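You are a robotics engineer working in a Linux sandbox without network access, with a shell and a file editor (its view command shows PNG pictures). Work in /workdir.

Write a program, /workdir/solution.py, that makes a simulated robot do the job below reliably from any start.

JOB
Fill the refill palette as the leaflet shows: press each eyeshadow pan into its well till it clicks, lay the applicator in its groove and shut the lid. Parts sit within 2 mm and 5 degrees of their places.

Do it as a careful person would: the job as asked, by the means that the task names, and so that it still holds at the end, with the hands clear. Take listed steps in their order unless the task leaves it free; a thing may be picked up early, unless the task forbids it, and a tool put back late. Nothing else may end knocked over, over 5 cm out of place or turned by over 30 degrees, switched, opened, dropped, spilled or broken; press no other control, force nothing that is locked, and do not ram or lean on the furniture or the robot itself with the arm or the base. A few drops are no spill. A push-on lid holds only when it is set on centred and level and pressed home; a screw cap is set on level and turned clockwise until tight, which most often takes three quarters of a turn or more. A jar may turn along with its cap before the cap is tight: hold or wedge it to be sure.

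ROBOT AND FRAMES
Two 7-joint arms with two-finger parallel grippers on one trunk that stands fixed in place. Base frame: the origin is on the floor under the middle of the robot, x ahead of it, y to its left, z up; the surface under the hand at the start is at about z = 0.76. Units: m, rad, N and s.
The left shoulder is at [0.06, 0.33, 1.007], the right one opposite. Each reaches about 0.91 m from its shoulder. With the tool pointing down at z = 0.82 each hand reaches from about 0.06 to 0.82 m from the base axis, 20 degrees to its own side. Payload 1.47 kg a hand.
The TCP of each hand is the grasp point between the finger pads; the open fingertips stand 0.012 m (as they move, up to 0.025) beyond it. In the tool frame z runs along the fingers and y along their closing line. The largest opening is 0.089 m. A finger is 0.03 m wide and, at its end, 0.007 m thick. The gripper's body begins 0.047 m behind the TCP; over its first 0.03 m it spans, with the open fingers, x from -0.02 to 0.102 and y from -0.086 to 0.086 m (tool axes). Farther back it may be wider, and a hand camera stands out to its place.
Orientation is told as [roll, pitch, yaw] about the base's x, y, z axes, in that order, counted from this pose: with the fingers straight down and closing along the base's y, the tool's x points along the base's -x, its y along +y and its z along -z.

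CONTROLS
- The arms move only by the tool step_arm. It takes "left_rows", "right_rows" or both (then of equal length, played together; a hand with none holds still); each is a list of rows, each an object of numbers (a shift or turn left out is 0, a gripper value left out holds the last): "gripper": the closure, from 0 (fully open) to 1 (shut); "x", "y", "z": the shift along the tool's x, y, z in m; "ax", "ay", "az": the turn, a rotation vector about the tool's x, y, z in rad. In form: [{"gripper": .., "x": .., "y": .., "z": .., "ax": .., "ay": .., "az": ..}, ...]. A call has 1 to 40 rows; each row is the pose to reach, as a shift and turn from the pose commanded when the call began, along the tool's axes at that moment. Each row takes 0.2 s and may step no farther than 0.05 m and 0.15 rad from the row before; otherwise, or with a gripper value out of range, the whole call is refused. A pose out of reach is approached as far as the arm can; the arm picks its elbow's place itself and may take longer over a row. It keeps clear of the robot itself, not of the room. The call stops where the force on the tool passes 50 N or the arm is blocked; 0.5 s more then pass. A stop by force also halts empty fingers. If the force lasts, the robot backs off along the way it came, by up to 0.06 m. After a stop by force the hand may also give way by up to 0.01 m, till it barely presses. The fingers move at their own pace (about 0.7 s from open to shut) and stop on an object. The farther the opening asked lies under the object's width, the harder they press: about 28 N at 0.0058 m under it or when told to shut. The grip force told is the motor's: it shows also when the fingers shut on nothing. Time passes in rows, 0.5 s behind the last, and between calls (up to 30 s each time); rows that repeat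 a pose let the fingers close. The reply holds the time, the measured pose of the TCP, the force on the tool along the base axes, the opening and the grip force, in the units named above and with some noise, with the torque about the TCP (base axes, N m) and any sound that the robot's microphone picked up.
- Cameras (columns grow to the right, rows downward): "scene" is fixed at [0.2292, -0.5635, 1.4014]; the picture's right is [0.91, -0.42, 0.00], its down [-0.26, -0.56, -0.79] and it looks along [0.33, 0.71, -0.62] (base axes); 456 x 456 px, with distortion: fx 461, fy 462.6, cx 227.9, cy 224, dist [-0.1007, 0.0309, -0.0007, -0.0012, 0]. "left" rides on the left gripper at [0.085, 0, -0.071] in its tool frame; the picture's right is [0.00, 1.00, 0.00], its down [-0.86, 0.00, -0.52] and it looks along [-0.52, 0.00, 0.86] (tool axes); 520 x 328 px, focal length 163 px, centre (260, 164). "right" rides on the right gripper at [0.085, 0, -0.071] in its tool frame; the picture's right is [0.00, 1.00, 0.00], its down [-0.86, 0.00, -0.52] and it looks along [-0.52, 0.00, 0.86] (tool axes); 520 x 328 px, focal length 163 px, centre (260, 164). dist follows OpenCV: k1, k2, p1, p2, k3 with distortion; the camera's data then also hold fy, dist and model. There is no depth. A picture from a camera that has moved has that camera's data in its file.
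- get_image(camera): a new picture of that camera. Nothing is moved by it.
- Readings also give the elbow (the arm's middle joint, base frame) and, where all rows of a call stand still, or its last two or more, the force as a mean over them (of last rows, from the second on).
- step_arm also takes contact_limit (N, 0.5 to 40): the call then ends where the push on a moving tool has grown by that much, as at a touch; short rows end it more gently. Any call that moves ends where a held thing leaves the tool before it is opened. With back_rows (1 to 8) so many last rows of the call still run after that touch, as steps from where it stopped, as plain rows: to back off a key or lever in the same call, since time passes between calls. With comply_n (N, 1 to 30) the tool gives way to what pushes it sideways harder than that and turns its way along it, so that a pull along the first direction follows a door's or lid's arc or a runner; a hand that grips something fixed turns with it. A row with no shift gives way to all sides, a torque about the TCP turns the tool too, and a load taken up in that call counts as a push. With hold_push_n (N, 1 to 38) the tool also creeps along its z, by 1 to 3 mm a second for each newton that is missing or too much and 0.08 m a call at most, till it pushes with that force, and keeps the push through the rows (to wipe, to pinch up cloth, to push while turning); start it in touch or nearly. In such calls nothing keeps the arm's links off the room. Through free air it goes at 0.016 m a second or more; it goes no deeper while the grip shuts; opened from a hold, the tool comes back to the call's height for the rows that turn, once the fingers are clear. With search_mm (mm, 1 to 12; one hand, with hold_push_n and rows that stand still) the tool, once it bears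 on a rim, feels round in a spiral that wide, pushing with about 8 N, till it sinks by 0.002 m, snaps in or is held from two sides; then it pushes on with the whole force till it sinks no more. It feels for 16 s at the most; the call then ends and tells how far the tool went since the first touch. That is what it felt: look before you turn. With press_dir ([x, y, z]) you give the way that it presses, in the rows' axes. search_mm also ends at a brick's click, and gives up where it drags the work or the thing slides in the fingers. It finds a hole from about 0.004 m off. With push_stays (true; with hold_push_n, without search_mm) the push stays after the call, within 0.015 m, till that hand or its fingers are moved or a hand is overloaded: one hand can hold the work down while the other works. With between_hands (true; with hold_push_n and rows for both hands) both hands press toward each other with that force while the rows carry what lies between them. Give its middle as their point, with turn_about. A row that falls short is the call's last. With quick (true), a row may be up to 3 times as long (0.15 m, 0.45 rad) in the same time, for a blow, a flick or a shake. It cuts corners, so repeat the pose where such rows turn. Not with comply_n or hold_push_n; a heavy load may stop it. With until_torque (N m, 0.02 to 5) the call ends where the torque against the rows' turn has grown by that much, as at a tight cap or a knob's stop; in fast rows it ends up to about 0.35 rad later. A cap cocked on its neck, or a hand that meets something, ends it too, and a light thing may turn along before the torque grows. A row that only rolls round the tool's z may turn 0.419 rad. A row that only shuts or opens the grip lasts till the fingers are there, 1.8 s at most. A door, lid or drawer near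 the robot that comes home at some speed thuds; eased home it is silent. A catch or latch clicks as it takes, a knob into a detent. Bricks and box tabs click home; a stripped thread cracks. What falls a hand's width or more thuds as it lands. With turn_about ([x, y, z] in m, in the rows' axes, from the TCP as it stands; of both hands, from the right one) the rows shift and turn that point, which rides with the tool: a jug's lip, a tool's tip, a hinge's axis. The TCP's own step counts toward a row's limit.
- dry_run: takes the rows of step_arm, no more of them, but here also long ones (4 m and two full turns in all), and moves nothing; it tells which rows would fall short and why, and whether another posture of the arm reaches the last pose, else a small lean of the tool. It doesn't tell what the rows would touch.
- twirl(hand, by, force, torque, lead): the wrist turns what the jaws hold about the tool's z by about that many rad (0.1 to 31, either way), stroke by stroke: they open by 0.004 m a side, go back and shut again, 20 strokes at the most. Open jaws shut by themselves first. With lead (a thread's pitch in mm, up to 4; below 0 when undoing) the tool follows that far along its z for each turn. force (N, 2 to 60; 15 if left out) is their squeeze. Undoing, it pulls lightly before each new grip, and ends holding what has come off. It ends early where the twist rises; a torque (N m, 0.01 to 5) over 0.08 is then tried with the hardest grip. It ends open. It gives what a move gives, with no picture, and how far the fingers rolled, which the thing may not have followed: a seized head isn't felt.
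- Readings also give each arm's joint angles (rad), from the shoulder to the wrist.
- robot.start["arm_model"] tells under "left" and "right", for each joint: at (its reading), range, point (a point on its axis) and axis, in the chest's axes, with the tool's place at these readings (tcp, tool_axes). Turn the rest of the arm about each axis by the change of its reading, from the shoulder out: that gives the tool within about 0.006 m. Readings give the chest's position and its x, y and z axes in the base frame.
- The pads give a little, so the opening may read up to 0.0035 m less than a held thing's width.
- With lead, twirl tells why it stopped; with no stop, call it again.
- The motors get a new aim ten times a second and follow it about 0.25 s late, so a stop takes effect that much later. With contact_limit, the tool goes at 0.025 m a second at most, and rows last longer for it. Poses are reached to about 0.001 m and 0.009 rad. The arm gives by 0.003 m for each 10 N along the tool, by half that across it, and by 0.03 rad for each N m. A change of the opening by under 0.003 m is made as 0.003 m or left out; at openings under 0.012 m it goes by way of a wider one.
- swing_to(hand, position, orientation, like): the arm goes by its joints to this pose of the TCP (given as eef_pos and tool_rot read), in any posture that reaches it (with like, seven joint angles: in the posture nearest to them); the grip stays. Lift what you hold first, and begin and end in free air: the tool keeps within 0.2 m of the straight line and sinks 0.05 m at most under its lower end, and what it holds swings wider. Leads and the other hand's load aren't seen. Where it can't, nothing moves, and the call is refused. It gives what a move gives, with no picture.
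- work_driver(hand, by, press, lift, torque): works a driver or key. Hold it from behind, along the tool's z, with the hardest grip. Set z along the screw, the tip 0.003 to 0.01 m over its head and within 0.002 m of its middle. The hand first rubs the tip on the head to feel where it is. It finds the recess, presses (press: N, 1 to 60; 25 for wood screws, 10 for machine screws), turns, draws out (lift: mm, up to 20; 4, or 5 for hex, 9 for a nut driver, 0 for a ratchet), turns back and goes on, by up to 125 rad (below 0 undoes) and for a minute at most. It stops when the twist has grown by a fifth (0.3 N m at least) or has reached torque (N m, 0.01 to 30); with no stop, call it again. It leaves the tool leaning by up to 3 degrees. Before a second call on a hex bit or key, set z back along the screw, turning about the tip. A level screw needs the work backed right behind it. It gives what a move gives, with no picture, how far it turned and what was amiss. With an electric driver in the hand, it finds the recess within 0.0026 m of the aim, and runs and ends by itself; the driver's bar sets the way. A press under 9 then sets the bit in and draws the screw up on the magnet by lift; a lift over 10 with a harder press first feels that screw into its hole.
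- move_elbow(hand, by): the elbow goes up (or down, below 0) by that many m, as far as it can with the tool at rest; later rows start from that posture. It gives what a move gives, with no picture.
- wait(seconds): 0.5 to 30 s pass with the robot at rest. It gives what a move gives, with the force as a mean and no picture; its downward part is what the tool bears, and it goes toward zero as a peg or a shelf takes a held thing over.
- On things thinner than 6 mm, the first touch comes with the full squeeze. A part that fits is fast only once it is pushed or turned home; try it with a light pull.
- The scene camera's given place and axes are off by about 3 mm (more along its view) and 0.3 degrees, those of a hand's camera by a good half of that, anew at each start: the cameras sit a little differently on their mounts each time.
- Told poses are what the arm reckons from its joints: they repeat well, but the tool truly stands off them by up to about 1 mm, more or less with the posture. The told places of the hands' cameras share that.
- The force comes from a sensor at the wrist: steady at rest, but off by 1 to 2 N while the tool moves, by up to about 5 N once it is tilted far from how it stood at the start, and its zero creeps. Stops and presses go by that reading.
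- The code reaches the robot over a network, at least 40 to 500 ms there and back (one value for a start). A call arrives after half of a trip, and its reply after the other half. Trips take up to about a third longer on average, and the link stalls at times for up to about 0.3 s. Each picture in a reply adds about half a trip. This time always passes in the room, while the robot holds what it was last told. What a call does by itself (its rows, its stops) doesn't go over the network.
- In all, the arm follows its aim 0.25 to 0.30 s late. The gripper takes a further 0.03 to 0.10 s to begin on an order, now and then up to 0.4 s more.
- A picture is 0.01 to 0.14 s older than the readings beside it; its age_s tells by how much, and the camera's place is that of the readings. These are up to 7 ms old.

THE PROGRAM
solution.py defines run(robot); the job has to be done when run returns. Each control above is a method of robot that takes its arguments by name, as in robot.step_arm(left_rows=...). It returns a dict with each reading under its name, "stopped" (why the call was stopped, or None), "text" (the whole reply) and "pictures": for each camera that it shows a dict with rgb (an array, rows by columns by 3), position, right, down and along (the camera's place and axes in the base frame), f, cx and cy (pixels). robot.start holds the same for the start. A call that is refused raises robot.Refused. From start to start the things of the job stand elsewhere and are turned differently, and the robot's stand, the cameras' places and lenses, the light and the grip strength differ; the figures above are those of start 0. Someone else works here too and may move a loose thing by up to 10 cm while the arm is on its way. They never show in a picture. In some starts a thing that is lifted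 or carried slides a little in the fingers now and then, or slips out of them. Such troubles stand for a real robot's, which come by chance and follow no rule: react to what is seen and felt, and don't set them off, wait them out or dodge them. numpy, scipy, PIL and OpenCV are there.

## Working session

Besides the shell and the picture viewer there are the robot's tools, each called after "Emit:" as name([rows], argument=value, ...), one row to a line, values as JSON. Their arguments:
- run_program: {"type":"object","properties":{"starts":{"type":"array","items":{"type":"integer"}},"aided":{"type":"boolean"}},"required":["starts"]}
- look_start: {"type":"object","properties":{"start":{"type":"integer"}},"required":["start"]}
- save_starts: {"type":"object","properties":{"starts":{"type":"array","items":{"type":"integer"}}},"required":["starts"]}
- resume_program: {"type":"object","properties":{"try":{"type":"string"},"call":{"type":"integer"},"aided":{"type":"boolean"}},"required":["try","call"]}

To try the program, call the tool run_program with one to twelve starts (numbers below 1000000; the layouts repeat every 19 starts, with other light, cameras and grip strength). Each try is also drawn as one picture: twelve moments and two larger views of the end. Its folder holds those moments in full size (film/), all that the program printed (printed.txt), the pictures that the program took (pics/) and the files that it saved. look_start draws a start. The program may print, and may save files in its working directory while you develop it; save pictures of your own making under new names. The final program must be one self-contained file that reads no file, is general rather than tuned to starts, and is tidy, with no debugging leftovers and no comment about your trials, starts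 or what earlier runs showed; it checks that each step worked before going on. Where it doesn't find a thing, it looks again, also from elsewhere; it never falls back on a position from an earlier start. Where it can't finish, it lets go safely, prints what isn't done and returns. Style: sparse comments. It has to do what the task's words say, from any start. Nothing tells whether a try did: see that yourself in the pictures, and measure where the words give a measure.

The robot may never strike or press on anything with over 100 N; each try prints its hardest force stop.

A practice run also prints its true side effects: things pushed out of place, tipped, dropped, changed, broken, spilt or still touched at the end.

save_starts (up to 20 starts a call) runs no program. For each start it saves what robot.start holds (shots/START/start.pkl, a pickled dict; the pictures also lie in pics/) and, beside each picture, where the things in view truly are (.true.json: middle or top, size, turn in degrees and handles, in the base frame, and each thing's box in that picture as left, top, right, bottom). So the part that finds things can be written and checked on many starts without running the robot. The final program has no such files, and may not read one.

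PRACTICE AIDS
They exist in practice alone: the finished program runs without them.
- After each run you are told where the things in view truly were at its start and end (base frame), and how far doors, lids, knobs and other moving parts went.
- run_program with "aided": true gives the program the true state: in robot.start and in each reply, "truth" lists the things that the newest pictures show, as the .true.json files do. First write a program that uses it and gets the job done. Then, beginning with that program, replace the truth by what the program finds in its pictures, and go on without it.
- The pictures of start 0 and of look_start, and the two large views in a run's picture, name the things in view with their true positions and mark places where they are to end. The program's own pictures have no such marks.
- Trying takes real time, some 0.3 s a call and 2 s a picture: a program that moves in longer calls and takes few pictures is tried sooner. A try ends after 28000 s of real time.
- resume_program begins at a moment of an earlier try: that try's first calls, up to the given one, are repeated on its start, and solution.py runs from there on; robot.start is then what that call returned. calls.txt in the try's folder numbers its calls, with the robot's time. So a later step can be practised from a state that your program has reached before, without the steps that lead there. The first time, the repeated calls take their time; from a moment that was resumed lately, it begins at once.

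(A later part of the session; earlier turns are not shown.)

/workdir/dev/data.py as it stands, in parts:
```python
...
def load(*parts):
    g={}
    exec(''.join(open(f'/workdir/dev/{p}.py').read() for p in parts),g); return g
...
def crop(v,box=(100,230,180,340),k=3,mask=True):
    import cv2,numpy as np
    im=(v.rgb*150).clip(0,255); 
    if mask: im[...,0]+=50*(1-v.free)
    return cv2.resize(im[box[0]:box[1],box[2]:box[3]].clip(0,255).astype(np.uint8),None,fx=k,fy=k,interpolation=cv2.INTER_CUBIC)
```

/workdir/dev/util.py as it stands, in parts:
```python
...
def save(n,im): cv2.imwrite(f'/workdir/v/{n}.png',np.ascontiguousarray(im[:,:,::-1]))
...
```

```bash
cd /workdir; grep -v '^    [lr] t' runs/011_start30/trace.txt | tail -n +20 | cut -c1-200 | grep -v '  look'
```

```text
  found palette [605.  -21.2 271.8] err [ 3.  -0.2 -0.2] 722 733 0.95 [ 0.3 -0.   0. ]
== cream
  found cream [ 647.9 -232.1    8.6] err [ 0.9 -2.1  0.6] 0.562200167260959 40 0.5
  TRUTH cream eyeshadow pan [0.648, -0.23, 0.771] -> [0.632, 0.054, 0.794] 1.0 1 
  found palette [604.9 -21.1 271.9] err [ 2.9 -0.1 -0.1] 658 635 0.88 [ 0.7 -0.   0. ]
  aim [0.  0.  0.5]
  PRESS cream right [ 5.3  9.9 -0.9] []
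  TRUTH refill palette [0.602, -0.021, 0.765] -> [0.597, -0.012, 0.765] -88.0 0 
  TRUTH cream eyeshadow pan [0.632, 0.054, 0.794] -> [0.626, 0.063, 0.774] 2.0 0 
  TRUTH refill palette lid [0.682, -0.019, 0.823] -> [0.677, -0.009, 0.823] None None 105.0
  SEAT cream [ 0.1 -0.4] 0.774 0
  found palette [599.5 -12.2 272.3] err [ 2.5 -0.2  0.3] 667 653 0.94 [ 0.7 -0.   0. ]
== yellow
  found yellow [605.3 249.3  30.9] err [1.3 0.3 0.9] 0.7169808992053199 80 1.0
  TRUTH yellow eyeshadow pan [0.604, 0.249, 0.771] -> [0.629, 0.026, 0.793] -88.0 1 
  found palette [598.2 -12.4 272.3] err [ 1.2 -0.4  0.2] 623 607 0.88 [ 2. -0.  0.]
  aim [-0.2 -0.1  0.1]
  PRESS yellow left [-0.2  2.4 -1. ] []
  TRUTH yellow eyeshadow pan [0.629, 0.026, 0.793] -> [0.628, 0.029, 0.774] -89.0 0 
  SEAT yellow [-0.5 -0.3] 0.774 0
  found palette [597.9  -9.1 271.5] err [ 0.9 -0.1  0.4] 599 611 0.94 [ 2.1 -0.   0. ]
== orange
  found orange [ 597.4 -265.1    8.9] err [ 1.4 -1.1  7.9] 0.8972294762939897 40 0.5
  TRUTH orange eyeshadow pan [0.597, -0.264, 0.771] -> [0.63, -0.008, 0.794] 1.0 0 
  found palette [599.4  -9.2 271.4] err [ 2.4 -0.2  0.4] 560 583 0.93 [ 0.7 -0.   0. ]
  aim [ 0.3  0.4 -0.4]
  PRESS orange right [-0.   0.3  0.6] ['heard: snap']
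  TRUTH orange eyeshadow pan [0.63, -0.008, 0.794] -> [0.63, -0.007, 0.773] 1.0 0 
  SEAT orange [-0.4  0. ] 0.773 0
  found palette [601.   -8.3 271.4] err [ 3.  -0.3  0.4] 550 557 0.94 [ 0.6 -0.   0. ]
== red
  found red [648.3 290.7   9.5] err [ 2.3 -0.3  0.5] 0.6643355917070058 80 1.0
  TRUTH red eyeshadow pan [0.646, 0.29, 0.771] -> [0.631, -0.044, 0.791] -88.0 0 
  found palette [599.6  -8.6 271.4] err [ 1.6 -0.6  0.4] 535 528 0.92 [ 1.9 -0.   0. ]
  aim [-0.4  0.4 -0.4]
  PRESS red left [0.9 0.5 0.1] ['heard: snap']
  TRUTH red eyeshadow pan [0.631, -0.044, 0.791] -> [0.63, -0.043, 0.773] -88.0 0 
  SEAT red [0.6 0.3] 0.773 0
  found palette [598.1  -6.7 271.4] err [ 1.1 -0.7  0.3] 531 524 0.97 [ 1.8 -0.   0. ]
== pink
  found pink [ 653.5 -286.    13.9] err [ 1.5 -2.  -1.1] 0.6973444670048995 65 0.8125
  TRUTH pink eyeshadow pan [0.653, -0.284, 0.771] -> [0.63, -0.08, 0.792] 2.0 1 
  found palette [599.1  -7.1 271.4] err [ 2.1 -1.1  0.4] 464 489 0.93 [ 0.7 -0.   0. ]
  aim [ 0.1 -0.7  0.1]
  PRESS pink right [ 8.7  1.8 -0.8] []
  TRUTH refill palette [0.597, -0.006, 0.765] -> [0.586, 0.0, 0.765] -89.0 0 
  TRUTH cream eyeshadow pan [0.627, 0.069, 0.774] -> [0.617, 0.075, 0.774] 1.0 0 
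  TRUTH yellow eyeshadow pan [0.628, 0.032, 0.774] -> [0.618, 0.038, 0.774] -89.0 0 
  TRUTH orange eyeshadow pan [0.629, -0.006, 0.773] -> [0.618, 0.001, 0.773] 1.0 0 
  TRUTH red eyeshadow pan [0.63, -0.043, 0.773] -> [0.619, -0.036, 0.773] -89.0 0 
  TRUTH pink eyeshadow pan [0.63, -0.08, 0.792] -> [0.619, -0.073, 0.774] 1.0 0 
  TRUTH refill palette lid [0.677, -0.005, 0.823] -> [0.666, 0.001, 0.823] None None 105.0
  SEAT pink [-0.4 -0.3] 0.774 0
  found palette [588.7  -0.1 271. ] err [ 2.7 -0.1 -0.1] 451 459 0.93 [ 1. -0.  0.]
== green
  found green [ 645.8 -175.     1.9] err [ 2.8 -0.   0.9] 0.7806860591720819 80 1.0
  TRUTH green eyeshadow pan [0.643, -0.176, 0.771] -> [0.577, 0.074, 0.794] -89.0 1 
  found palette [588.9  -0.  271. ] err [ 2.9 -0.  -0. ] 423 418 0.92 [ 0.8 -0.   0. ]
  aim [ 0.5 -0.2 -0.2]
  PRESS green right [ 9.3  3.4 -0.6] []
  TRUTH refill palette [0.586, 0.0, 0.765] -> [0.576, 0.005, 0.765] -89.0 0 
  TRUTH cream eyeshadow pan [0.617, 0.075, 0.774] -> [0.606, 0.08, 0.774] 1.0 0 
  TRUTH yellow eyeshadow pan [0.618, 0.038, 0.774] -> [0.607, 0.043, 0.774] -89.0 0 
  TRUTH orange eyeshadow pan [0.618, 0.001, 0.773] -> [0.608, 0.006, 0.773] 1.0 0 
  TRUTH red eyeshadow pan [0.619, -0.036, 0.773] -> [0.608, -0.031, 0.773] -88.0 0 
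  TRUTH pink eyeshadow pan [0.619, -0.073, 0.774] -> [0.61, -0.068, 0.774] 1.0 0 
  TRUTH green eyeshadow pan [0.577, 0.074, 0.794] -> [0.566, 0.078, 0.774] -89.0 0 
  TRUTH refill palette lid [0.666, 0.001, 0.823] -> [0.656, 0.007, 0.823] None None 105.0
  SEAT green [ 0.8 -0.7] 0.774 0
  found palette [578.4   4.5 271.3] err [ 2.4 -0.5  0.3] 399 393 0.96 [ 0.8 -0.  -0. ]
== teal
  found teal [666.7 239.4  16.5] err [1.7 0.4 0.5] 0.4979246894105912 74 0.925
  TRUTH teal eyeshadow pan [0.665, 0.24, 0.771] -> [0.568, 0.041, 0.793] -89.0 0 
  found palette [577.2   4.6 271.3] err [ 1.2 -0.4  0.3] 379 384 0.91 [ 2.4 -0.   0. ]
  aim [ 1.3 -0.4  0. ]
  PRESS teal left [ 0.2  0.6 -0. ] ['heard: snap']
  TRUTH teal eyeshadow pan [0.568, 0.041, 0.793] -> [0.566, 0.043, 0.773] -89.0 0 
  SEAT teal [-0.2 -0.4] 0.773 0
  found palette [576.7   6.2 271.2] err [1.7 0.2 0.1] 351 351 0.91 [ 1.9 -0.   0. ]
== blue
  found blue [ 594.4 -204.3   -5.4] err [ 3.4 -0.3  0.6] 0.8657616754313762 55 0.6875
  TRUTH blue eyeshadow pan [0.591, -0.204, 0.77] -> [0.565, 0.007, 0.793] -89.0 0 
  found palette [577.8   5.9 271.2] err [ 2.8 -0.1  0.2] 292 324 0.93 [ 1. -0. -0.]
  aim [ 0.4 -0.1  0.1]
  PRESS blue right [ 9.7  5.8 -1.2] []
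  TRUTH refill palette [0.575, 0.006, 0.765] -> [0.559, 0.015, 0.765] -90.0 0 
  TRUTH cream eyeshadow pan [0.606, 0.081, 0.774] -> [0.591, 0.089, 0.774] 0.0 0 
  TRUTH yellow eyeshadow pan [0.607, 0.044, 0.774] -> [0.591, 0.052, 0.774] -90.0 0 
  TRUTH orange eyeshadow pan [0.607, 0.007, 0.773] -> [0.591, 0.015, 0.773] 0.0 0 
  TRUTH red eyeshadow pan [0.608, -0.03, 0.773] -> [0.59, -0.022, 0.773] -90.0 0 
  TRUTH pink eyeshadow pan [0.609, -0.067, 0.774] -> [0.591, -0.059, 0.774] 0.0 0 
  TRUTH green eyeshadow pan [0.566, 0.08, 0.774] -> [0.551, 0.089, 0.774] -90.0 0 
  TRUTH teal eyeshadow pan [0.566, 0.043, 0.773] -> [0.551, 0.052, 0.773] -91.0 0 
  TRUTH refill palette lid [0.655, 0.008, 0.823] -> [0.639, 0.015, 0.823] None None 105.0
  found palette [561.4  14.7 269.9] err [ 2.4 -0.3 -0.1] 296 333 0.9 [ 1. -0. -0.]
  TRUTH blue eyeshadow pan [0.566, 0.006, 0.794] -> [0.55, 0.015, 0.794] -90.0 0 
  found palette [561.1  14.6 269.9] err [ 2.1 -0.4 -0.1] 293 309 0.87 [ 0.9 -0.   0. ]
  aim [-0.   0.3 -0.2]
  PRESS blue right [ 5.9 -8.  -1.1] []
  TRUTH refill palette [0.559, 0.015, 0.765] -> [0.552, 0.007, 0.765] -91.0 0 
  TRUTH cream eyeshadow pan [0.591, 0.089, 0.774] -> [0.585, 0.081, 0.774] -1.0 0 
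  TRUTH yellow eyeshadow pan [0.591, 0.052, 0.774] -> [0.585, 0.044, 0.774] -90.0 0 
  TRUTH orange eyeshadow pan [0.591, 0.015, 0.773] -> [0.584, 0.007, 0.773] -1.0 0 
  TRUTH red eyeshadow pan [0.59, -0.022, 0.773] -> [0.584, -0.03, 0.773] -90.0 0 
  TRUTH pink eyeshadow pan [0.591, -0.059, 0.774] -> [0.584, -0.067, 0.774] -1.0 0 
  TRUTH green eyeshadow pan [0.551, 0.089, 0.774] -> [0.545, 0.081, 0.774] -90.0 0 
  TRUTH teal eyeshadow pan [0.551, 0.052, 0.773] -> [0.544, 0.044, 0.773] -91.0 0 
  TRUTH blue eyeshadow pan [0.55, 0.015, 0.794] -> [0.544, 0.007, 0.774] -91.0 0 
  TRUTH refill palette lid [0.639, 0.015, 0.823] -> [0.632, 0.006, 0.823] None None 104.9
  SEAT blue [0.1 0. ] 0.774 0
  found palette [554.9   7.  269.5] err [ 2.9 -0.   0.5] 266 294 0.96 [ 0.8 -0.   0. ]
== purple
  found purple [626.7 196.7   7.7] err [ 1.7  0.7 -1.3] 0.6291726206552047 61 0.7625
  TRUTH purple eyeshadow pan [0.625, 0.197, 0.771] -> [0.544, -0.029, 0.793] -90.0 1 
  found palette [553.5   6.8 269.4] err [ 1.5 -0.2  0.4] 256 257 0.87 [ 1.6 -0.   0. ]
  aim [ 0.2 -0.5  0.2]
  PRESS purple left [ 4.1  7.7 -1.1] []
  TRUTH refill palette [0.552, 0.007, 0.765] -> [0.548, 0.019, 0.765] -90.0 0 
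  TRUTH cream eyeshadow pan [0.585, 0.081, 0.774] -> [0.58, 0.093, 0.774] 0.0 0 
  TRUTH yellow eyeshadow pan [0.585, 0.044, 0.774] -> [0.58, 0.056, 0.774] -90.0 0 
  TRUTH orange eyeshadow pan [0.584, 0.007, 0.773] -> [0.58, 0.019, 0.773] 0.0 0 
  TRUTH red eyeshadow pan [0.584, -0.03, 0.773] -> [0.58, -0.018, 0.773] -90.0 0 
  TRUTH pink eyeshadow pan [0.584, -0.067, 0.774] -> [0.58, -0.055, 0.774] 0.0 0 
  TRUTH green eyeshadow pan [0.545, 0.081, 0.774] -> [0.54, 0.093, 0.774] -90.0 0 
  TRUTH teal eyeshadow pan [0.544, 0.044, 0.773] -> [0.54, 0.056, 0.773] -91.0 0 
  TRUTH blue eyeshadow pan [0.544, 0.007, 0.774] -> [0.54, 0.019, 0.774] -92.0 0 
  TRUTH purple eyeshadow pan [0.544, -0.029, 0.793] -> [0.54, -0.018, 0.774] -90.0 0 
  TRUTH refill palette lid [0.632, 0.006, 0.823] -> [0.628, 0.019, 0.823] None None 105.0
  SEAT purple [ 0. -0.] 0.774 0
  found palette [548.9  19.1 269.7] err [ 0.9  0.1 -0.3] 244 252 0.95 [ 2. -0.  0.]
== brown
  found brown [686.2 191.9  21.5] err [ 1.2 -0.1 -0.5] 0.7048783331000139 80 1.0
  TRUTH brown eyeshadow pan [0.685, 0.192, 0.771] -> [0.54, -0.055, 0.791] -90.0 1 
  found palette [548.7  19.1 269.8] err [ 0.7  0.1 -0.3] 207 208 0.85 [ 1.2 -0.   0. ]
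  aim [-0.3 -0.3  0. ]
  PRESS brown left [-5.6  7.2 -0.6] []
  TRUTH refill palette [0.548, 0.019, 0.765] -> [0.551, 0.027, 0.765] -89.0 0 
  TRUTH eyeshadow applicator [0.572, 0.211, 0.775] -> [0.577, 0.219, 0.775] -70.0 0 
  TRUTH cream eyeshadow pan [0.58, 0.093, 0.774] -> [0.582, 0.101, 0.774] 1.0 0 
  TRUTH yellow eyeshadow pan [0.58, 0.056, 0.774] -> [0.582, 0.064, 0.774] -89.0 0 
  TRUTH orange eyeshadow pan [0.58, 0.019, 0.773] -> [0.583, 0.028, 0.773] 1.0 0 
  TRUTH red eyeshadow pan [0.58, -0.018, 0.773] -> [0.583, -0.009, 0.773] -88.0 0 
  TRUTH pink eyeshadow pan [0.58, -0.055, 0.774] -> [0.584, -0.047, 0.774] 1.0 0 
  TRUTH green eyeshadow pan [0.54, 0.093, 0.774] -> [0.541, 0.1, 0.774] -89.0 0 
  TRUTH teal eyeshadow pan [0.54, 0.056, 0.773] -> [0.542, 0.064, 0.773] -90.0 0 
  TRUTH blue eyeshadow pan [0.54, 0.019, 0.774] -> [0.543, 0.027, 0.774] -89.0 0 
  TRUTH purple eyeshadow pan [0.54, -0.018, 0.774] -> [0.543, -0.01, 0.774] -88.0 0 
  TRUTH brown eyeshadow pan [0.54, -0.055, 0.791] -> [0.544, -0.047, 0.774] -89.0 0 
  TRUTH refill palette lid [0.628, 0.019, 0.823] -> [0.631, 0.028, 0.823] None None 105.0
  SEAT brown [-0.1 -0.3] 0.774 0
  found palette [552.1  27.  271.1] err [ 1.1 -0.   0.1] 187 190 0.91 [ 1.5 -0.   0. ]
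== applicator
  TRUTH left refill tray [0.621, 0.228, 0.765] -> [0.626, 0.237, 0.765] -70.0 0 
  CHEAT applicator
  found applicator [577.  218.1 -70.7] err [-0.  -0.9 -0.7] 0 68 0.9855072463768116
  TRUTH eyeshadow applicator [0.577, 0.219, 0.775] -> [0.51, 0.028, 0.798] -89.0 0 
  found palette [552.5  27.2 273. ] err [1.5 0.2 2. ] 83 80 0.62 [ 2.1 -0.   0. ]
  found palette [585.6  27.1  91.1] err [  34.6    0.1 -179.9] 118 113 0.51 [ 4.2 -0.   0. ]
  TRUTH eyeshadow applicator [0.51, 0.028, 0.798] -> [0.571, 0.024, 0.912] -9.0 0 
  found palette [551.8  26.9 271.1] err [ 0.8 -0.1  0.1] 188 217 0.94 [-0.6 -0.   0. ]
  TRUTH eyeshadow applicator [0.571, 0.024, 0.912] -> [0.509, 0.028, 0.798] -89.0 0 
  found palette [551.3  26.2 271.5] err [ 0.3 -0.8  0.5] 77 104 0.79 [ 0.6 -0.   0. ]
  TRUTH eyeshadow applicator [0.509, 0.028, 0.798] -> [0.509, 0.026, 0.77] -88.0 0 
  SEAT applicator [ 0.3 -0. ] 0.77 0
  found palette [550.9  26.2 271.4] err [-0.1 -0.8  0.4] 29 66 0.86 [ 2.6 -0.   0. ]
  found palette [563.5  26.3  91. ] err [  12.5   -0.7 -180. ] 56 83 0.81 [ 0.7 -0.   0. ]
  found applicator [605.3  27.3  90.9] err [96.3  1.3 -1.1] 40 0.5405405405405406 [0.2 0.2]
SLIDE [588.5  -2.4]
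  found palette [560.6  38.   91.3] err [   9.6   11.  -179.7] 89 57 0.54 [ 0.9 -0.   0. ]
  found palette [529.8 154.   91.3] err [ -21.2  127.  -179.7] 105 55 0.71 [ 0.5 -0.   0. ]
  found palette [551.6  26.7 271. ] err [ 0.6 -0.3 -0. ] 80 93 0.85 [-0.1 -0.   0. ]
  found palette [552.2  27.8 270.9] err [ 1.2  0.8 -0.1] 75 89 0.95 [ 1.1 -0.   0. ]
  found palette [552.5  27.1 271.1] err [1.5 0.1 0.1] 73 80 0.92 [ 1.9 -0.   0. ]
  found palette [550.3  27.8 273. ] err [-0.7  0.8  2. ] 72 40 0.45 [ 2.1 -0.   0. ]
  found palette [552.3  26.9 271. ] err [ 1.3 -0.1 -0. ] 74 79 0.91 [ 1.8 -0.   0. ]
  found palette [551.5  27.2 271.6] err [0.5 0.2 0.6] 73 63 0.72 [ 1.8 -0.   0. ]
  found palette [551.7  27.  271.1] err [ 0.7 -0.   0.1] 79 100 0.88 [-0.6 -0.   0. ]
  found palette [552.5  27.4 271.1] err [1.5 0.4 0.1] 74 77 0.91 [ 1.7 -0.   0. ]
  found palette [552.5  27.4 271.1] err [1.5 0.4 0.1] 71 80 0.93 [ 1.5 -0.   0. ]
  found palette [551.8  26.4 271.1] err [ 0.8 -0.6  0. ] 79 83 0.89 [-0.6 -0.   0. ]
```

```bash
cd /workdir; grep -B3 'PRESS' runs/011_start30/trace.txt | grep -v aim | grep -v '^--' | sed "s/{'hold_push_n.*}//" | cut -c1-330 | head -15; grep -A22 '== orange' runs/011_start30/trace.txt | cut -c1-200 | grep '^    '
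```

```text
    r t68.9 n6 [634.8  53.9 779.9] y1.6 l-0.1 j-2.82 f[ 0.1 -0.2  0.3] w27.9  
    r t79.9 n9 [629.   63.5 773.2] y2.2 l-0.2 j-2.80 f[-6.8 -5.6 10.8] w27.9  the right tool went since the first touch: [-0.0058, 0.0094, -0.0001]
  PRESS cream right [ 5.3  9.9 -0.9] []
    l t102.4 n6 [628.6  25.9 780.1] y2.3 l-0.3 j2.55 f[-0.1 -0.2  0. ] w27.9  
    l t120.2 n9 [628.9  28.2 774. ] y1.7 l0.2 j2.54 f[1.7 3.8 7.4] w27.9  the left tool went since the first touch: [-0.0005, 0.0027, 0.0]
  PRESS yellow left [-0.2  2.4 -1. ] []
    r t143.4 n6 [631.8  -8.9 779.7] y1.2 l-0.1 j-2.87 f[-0.1 -0.1  0.3] w27.9  
    r t152.2 n9 [631.5  -8.1 772.5] y1.2 l0.5 j-2.86 f[-0.4 -0.9  0.5] w27.9  the right tool went since the first touch: [-0.0006, 0.0003, -0.0055] | heard: snap | stopped in row 9 (right hand): it sank and bears again, or is held from two sides; the commanded pose is now the measured one
  PRESS orange right [-0.   0.3  0.6] ['heard: snap']
    l t175.8 n6 [632.  -45.2 780.2] y1.5 l-0.2 j2.49 f[0.  0.2 0.2] w27.9  
    l t180.0 n9 [631.5 -44.3 773.5] y1.6 l-0.0 j2.49 f[-0.4  0.5  1.6] w27.9  the left tool went since the first touch: [-0.001, 0.0006, -0.0038] | heard: snap | stopped in row 9 (left hand): it sank and bears again, or is held from two sides; the commanded pose is now the measured one
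  PRESS red left [0.9 0.5 0.1] ['heard: snap']
    r t203.7 n6 [632.7 -79.7 780.8] y1.3 l-0.2 j-2.94 f[-0.5  0.   0.7] w27.9  
    r t219.7 n9 [623.9 -78.8 774.4] y1.3 l0.8 j-2.91 f[ 2.2 -9.1 10.6] w27.9  the right tool went since the first touch: [-0.0093, 0.001, -0.0001]
  PRESS pink right [ 8.7  1.8 -0.8] []
    l t128.5 n17 [381.  421.  948.5] y86.9 l-0.1 j1.84 f[ 0.1  0.  -0.1] w31.2  
    r t131.7 n12 [ 598.4 -262.9  812.7] y-89.9 l-0.0 j-1.84 f[-0.3 -0.7  0.8] w38.0  
    r t133.9 n4 [ 596.9 -265.6  783. ] y-81.0 l-0.1 j-2.01 f[-0.2 -0.3  0.5] w38.0  
    r t135.7 n5 [ 597.4 -265.2  771. ] y-81.0 l0.1 j-2.04 f[-0.3 -0.3  0.8] w38.0 {'contact_limit': 5} 
    r t136.8 n1 [ 597.4 -265.1  771.1] y-81.0 l0.1 j-2.04 f[-0.6 -0.3  1. ] w27.9  
    r t141.0 n15 [631.4  -8.4 794.1] y1.2 l-0.1 j-2.87 f[ 0.1 -0.5  0.1] w27.9  
    r t143.4 n6 [631.8  -8.9 779.7] y1.2 l-0.1 j-2.87 f[-0.1 -0.1  0.3] w27.9  
    r t152.2 n9 [631.5  -8.1 772.5] y1.2 l0.5 j-2.86 f[-0.4 -0.9  0.5] w27.9 {'hold_push_n': 24, 'search_mm': 4, 'press_dir': [-0.001999998666666933, 0.0019999946666709335, 0.9999960000053333]} the ri
    r t153.8 n3 [631.6  -8.1 772.5] y1.2 l0.5 j-2.86 f[-0.4 -0.2  0.4] w31.2  
    r t155.4 n4 [631.5  -8.6 801. ] y1.2 l0.5 j-2.85 f[ 0.  -0.5  0.2] w31.2  
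```

```bash
cd /workdir; cat > t.py <<'E'
from dev.data import *
G=load('head','view','find'); globals().update(G)
L=log('011',30)
A=[crop(mk(G,r),(100,220,200,320),2.5,False) for t,r in L if t.startswith('above')]
B=[crop(mk(G,r),(120,240,200,320),2.5,False) for i,(t,r) in enumerate(L) if t=='hover' and L[i-1][0].startswith('gripped')]
save('a',np.vstack([np.hstack(A[:5]),np.hstack(A[5:10]),np.hstack(B[:5]),np.hstack(B[5:10])]))
E
python t.py
```

```text
(no output)
```

View /workdir/v/a.png

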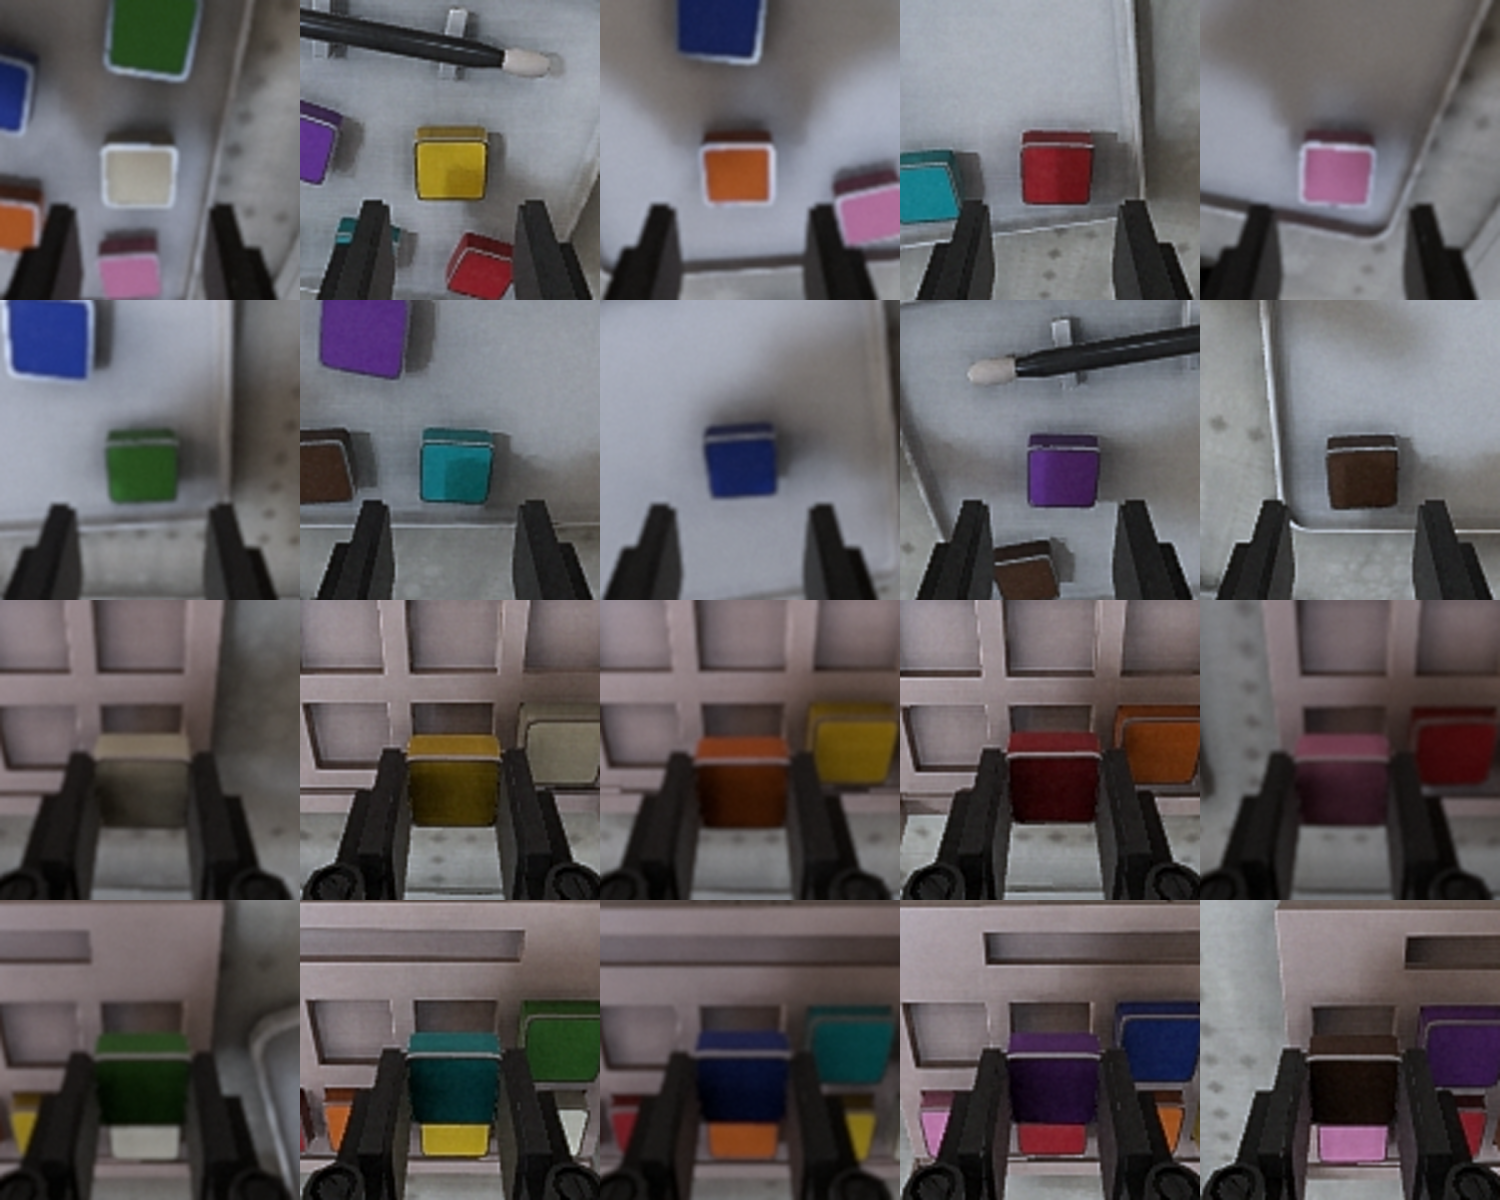

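```bash
cd /workdir && cat build.sh && wc -l dev/*.py && cat dev/head.py dev/dbg.py dev/view.py
```

```text
cd /workdir/dev
if [ "$1" = final ]; then cat head.py view.py find.py hand.py job.py | grep -v '#dbg' > ../solution.py; else cat head.py dbg.py view.py find.py hand.py job.py > ../solution.py; fi
python -m py_compile ../solution.py
   45 dev/base.py
   13 dev/data.py
   35 dev/dbg.py
   28 dev/e1.py
   36 dev/e2.py
   51 dev/e3.py
   67 dev/e4.py
   57 dev/e5.py
    6 dev/e6.py
  195 dev/find.py
  133 dev/hand.py
   51 dev/head.py
  397 dev/job.py
   72 dev/m1.py
   26 dev/util.py
   42 dev/v0.py
   61 dev/v1.py
   81 dev/view.py
 1396 total
import cv2
import numpy as np
from scipy.ndimage import gaussian_filter1d
from scipy.optimize import least_squares
from scipy.spatial.transform import Rotation

TABLE, TRAY, TOP = .76, .764, .771
PALETTE = np.array([.098, .056])
GROOVE, GROOVE_HALF = np.array([0, -.042]), np.array([.058, .0056])
WELL_HALF, PAN_HALF, PAN_HEIGHT = .0145, .014, .013
# Tints relative to the tablecloth, in the leaflet's order: the row by the hinge, then the front row.
COLOURS = {'cream': (1.26, 1.26, 1.19), 'yellow': (1.22, 1.04, .24), 'orange': (1.18, .63, .28),
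           'red': (.92, .24, .30), 'pink': (1.25, .83, 1.13), 'green': (.42, .82, .41), 'teal': (.18, .9, 1.),
           'blue': (.26, .4, .97), 'purple': (.66, .36, .98), 'brown': (.45, .32, .26)}
WELLS = {c: np.array([(i % 5 - 2) * .037, .032 if i < 5 else -.008]) for i, c in enumerate(COLOURS)}
LEAFLET_WIDTH, LEAFLET_LENGTH, LEAFLET_SLOPE = .42, .297, 1.1
LID_OPEN, LID_LENGTH, LID_THICK = np.radians(105), .112, .012
TIP, HIGH, REACH, EASY_REACH = .025, .91, .643, .63
ALL_WAYS = np.radians(np.arange(0, 360, 4))
DOWN = np.diag([-1., 1., -1.])


def wrap(angle, period=2 * np.pi):
    return (angle + period / 2) % period - period / 2


def turn(angle):
    return np.array([[np.cos(angle), -np.sin(angle)], [np.sin(angle), np.cos(angle)]])


def place(pose, points, z):
    """Points given in the frame of a flat pose (x, y, yaw), in the base frame at height z."""
    xy = pose[:2] + np.asarray(points) @ turn(pose[2]).T
    return np.concatenate([xy, np.broadcast_to(z, xy.shape[:-1])[..., None]], -1)


def local(pose, points):
    return (np.asarray(points)[..., :2] - pose[:2]) @ turn(pose[2])


def attitude(yaw, lean=0.):
    return Rotation.from_euler('yz', [-lean, yaw]).as_matrix() @ DOWN


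def lattice(xs, ys):
    return np.stack(np.meshgrid(xs, ys, indexing='ij'), -1)


def blur(image, sigma):
    return cv2.GaussianBlur(image, (0, 0), sigma)


import pickle, traceback
LOG, TRUE, OUT = [], {}, []
np.set_printoptions(precision=1, suppress=True, linewidth=200)
def note(*a): OUT.append(' '.join(map(str, a)))
def trace(h, n, how):
    r = h.reply
    extra = [l for l in r['text'].split('\n') if not l.startswith(('left_', 'right_', 'chest', 'clock', 'right joints', 'left joints'))]
    note(f"    {h.side[0]} t{r['clock']} n{n} {h.pose[:3]*1000} y{np.degrees(h.pose[3]):.1f} l{np.degrees(h.pose[4]):.1f} j{h.wrist:.2f} f{h.force} w{h.width*1000:.1f}", how or '', ' | '.join(extra)[:260])
def keep(tag, h, r, view):
    r = dict(r); r.update(arm=(h.p, h.R, h.width), side=h.side, trim=view.trim, shift=view.side, white=view.white, filled=list(JOB[0].filled), pal=JOB[0].palette)
    LOG.append((tag, r)); note(f'  look {len(LOG)-1} {tag} side {view.side*1000:.1f}')
    for t in r.get('truth', []):
        n = t['name']
        if 'centre' not in t or not ('eyeshadow' in n or 'refill' in n): continue
        o = TRUE.get(n)
        if o and (np.linalg.norm(np.subtract(o['centre'], t['centre'])) > .004 or o.get('now') != t.get('now')): note('  TRUTH', n, o['centre'], '->', t['centre'], t.get('yaw'), t.get('tilt'), t.get('now', ''))
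        TRUE[n] = t
def error(name, pose, *more):
    t = TRUE.get({'palette': 'refill palette', 'applicator': 'eyeshadow applicator'}.get(name, name + ' eyeshadow pan'))
    per = {'palette': 360, 'applicator': 180}.get(name, 90)
    note('  found', name, pose * [1000, 1000, 57.3], 'err', t and np.r_[(pose[:2] - t['centre'][:2]) * 1000, wrap(np.degrees(pose[2]) - t['yaw'], per)], *more)
def seat(name):
    t, p = TRUE.get('eyeshadow applicator' if name == 'applicator' else name + ' eyeshadow pan'), TRUE.get('refill palette')
    if t and p: note('  SEAT', name, (local(np.r_[p['centre'][:2], np.radians(p['yaw'])], t['centre']) - WELLS.get(name, GROOVE)) * 1000, t['centre'][2], t.get('tilt'))
JOB = []
def dump():
    with open('log.pkl', 'wb') as f: pickle.dump(LOG, f)
    with open('trace.txt', 'w') as f: f.write('\n'.join(OUT) + '\n')

def cheat(found, name, goal):
    t = truth_of(name)
    if name not in found and t and np.hypot(*(goal[:2] - t['centre'][:2])) < .03:
        note('  CHEAT', name); found[name] = 0, np.r_[t['centre'][:2], np.radians(t['yaw'])]
def truth_of(name): return TRUE.get({'palette': 'refill palette', 'applicator': 'eyeshadow applicator'}.get(name, name + ' eyeshadow pan'))

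class View:
    """A hand camera's picture, white-balanced, with the hand itself masked out."""

    def __init__(self, picture, p, R, width, trim=(0, 0, 0), side=0., white=None):
        self.told = np.array(picture['position'])
        self.axes = Rotation.from_matrix(np.c_[picture['right'], picture['down'], picture['along']]).as_matrix()
        self.f, self.centre = picture['f'], np.array([picture['cx'], picture['cy']]) - .5
        self.tool, self.side = (p, R, width), side
        self.adjust(trim)
        rgb = picture['rgb'].astype(np.float32)
        self.white = np.median(rgb[:len(rgb) // 2:4, ::4].reshape(-1, 3), 0).clip(1) if white is None else white
        self.rgb = rgb / self.white
        self.gray = self.rgb.mean(2)
        self.free = np.ones(rgb.shape[:2], np.float32)
        self.free[int(.86 * len(rgb)):] = 0
        tip = fingertip(width)
        for sign in (-1, 1):
            for part in (((0, tip), (.007, tip), (.012, -.012), (-.001, -.03)),
                         ((.012, -.012), (.034, -.034), (.034, -.045), (-.003, -.045))):
                corners = [(x, sign * (width / 2 + y), z) for y, z in part for x in (-.015, .016)]
                self.hide(p + np.array(corners) @ R.T)

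    def hide(self, corners):
        hull = cv2.convexHull(self.pixels(corners).round().clip(-2000, 2000).astype(np.int32))
        cv2.fillConvexPoly(self.free, hull, 0)
        cv2.polylines(self.free, [hull], True, 0, 2)

    def adjust(self, trim):
        """Corrects the camera's told height and its two tilts about the fingertips."""
        self.trim = np.array(trim, float)
        right, pivot = self.axes[:, 0], self.tool[0] + self.tool[1] @ [.015, 0, .016]
        tilt = Rotation.from_rotvec(trim[1] * right + trim[2] * np.cross([0, 0, 1], right)).as_matrix()
        self.p = pivot + tilt @ (self.told + self.side * right - pivot) + [0, 0, trim[0]]
        self.R = tilt @ self.axes

    def pixels(self, points):
        d = (points - self.p) @ self.R
        return d[..., :2] / np.maximum(d[..., 2:], 1e-3) * self.f + self.centre

    def sample(self, image, uv):
        return cv2.remap(image, uv.astype(np.float32), None, cv2.INTER_LINEAR)

    def warp(self, image, points):
        uv = self.pixels(points)
        return self.sample(image, uv), self.sample(self.free, uv) > .99


def fingertip(width):
    return np.interp(width, [0, .015, .028, .045, .06, .089], [.0243, .025, .025, .0235, .021, .012])


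def leaflet_axes(yaw):
    c, s = np.cos(LEAFLET_SLOPE), np.sin(LEAFLET_SLOPE)
    return Rotation.from_euler('z', yaw).as_matrix() @ np.array([[0, 1, 0], [c, 0, s], [s, 0, -c]]).T


def find_leaflet(pairs):
    """Sweeps a leaning plane through pairs of views; gives its score, the middle of its foot and its axes."""
    step = .004
    across = np.arange(-.6, .6, step)
    sheet = lattice(across, np.arange(.01, LEAFLET_LENGTH, step))

    def match(x, yaw):
        axes = leaflet_axes(yaw)
        points = [x, 0, TABLE] + sheet @ axes[:, :2].T
        strips = 0
        for pair in pairs:
            (p, seen_p), (q, seen_q) = (view.warp(view.gray, points) for view in pair)
            p, q = (np.gradient(blur(image, 1), axis=0) for image in (p, q))
            alike = blur(p * q, 3) / np.sqrt((blur(p * p, 3) + 1e-4) * (blur(q * q, 3) + 1e-4))
            strips += ((alike - .6).clip(0) * seen_p * seen_q).sum(1)
        total = np.convolve(np.sqrt(strips), np.ones(int(LEAFLET_WIDTH / step)), 'same')
        middle = across[total >= .98 * total.max()].mean()
        return total.max(), x, yaw, [x, 0, TABLE] + middle * axes[:, 0], axes

    best = max((match(x, yaw) for x in np.arange(.55, 1, .008) for yaw in (-.1, -.05, 0, .05, .1)),
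               key=lambda m: m[0])
    best = max((match(best[1] + dx, best[2] + da) for dx in np.arange(-2, 3) * .003 for da in (-.02, 0, .02)),
               key=lambda m: m[0])
    return best[0], best[3], best[4]
```

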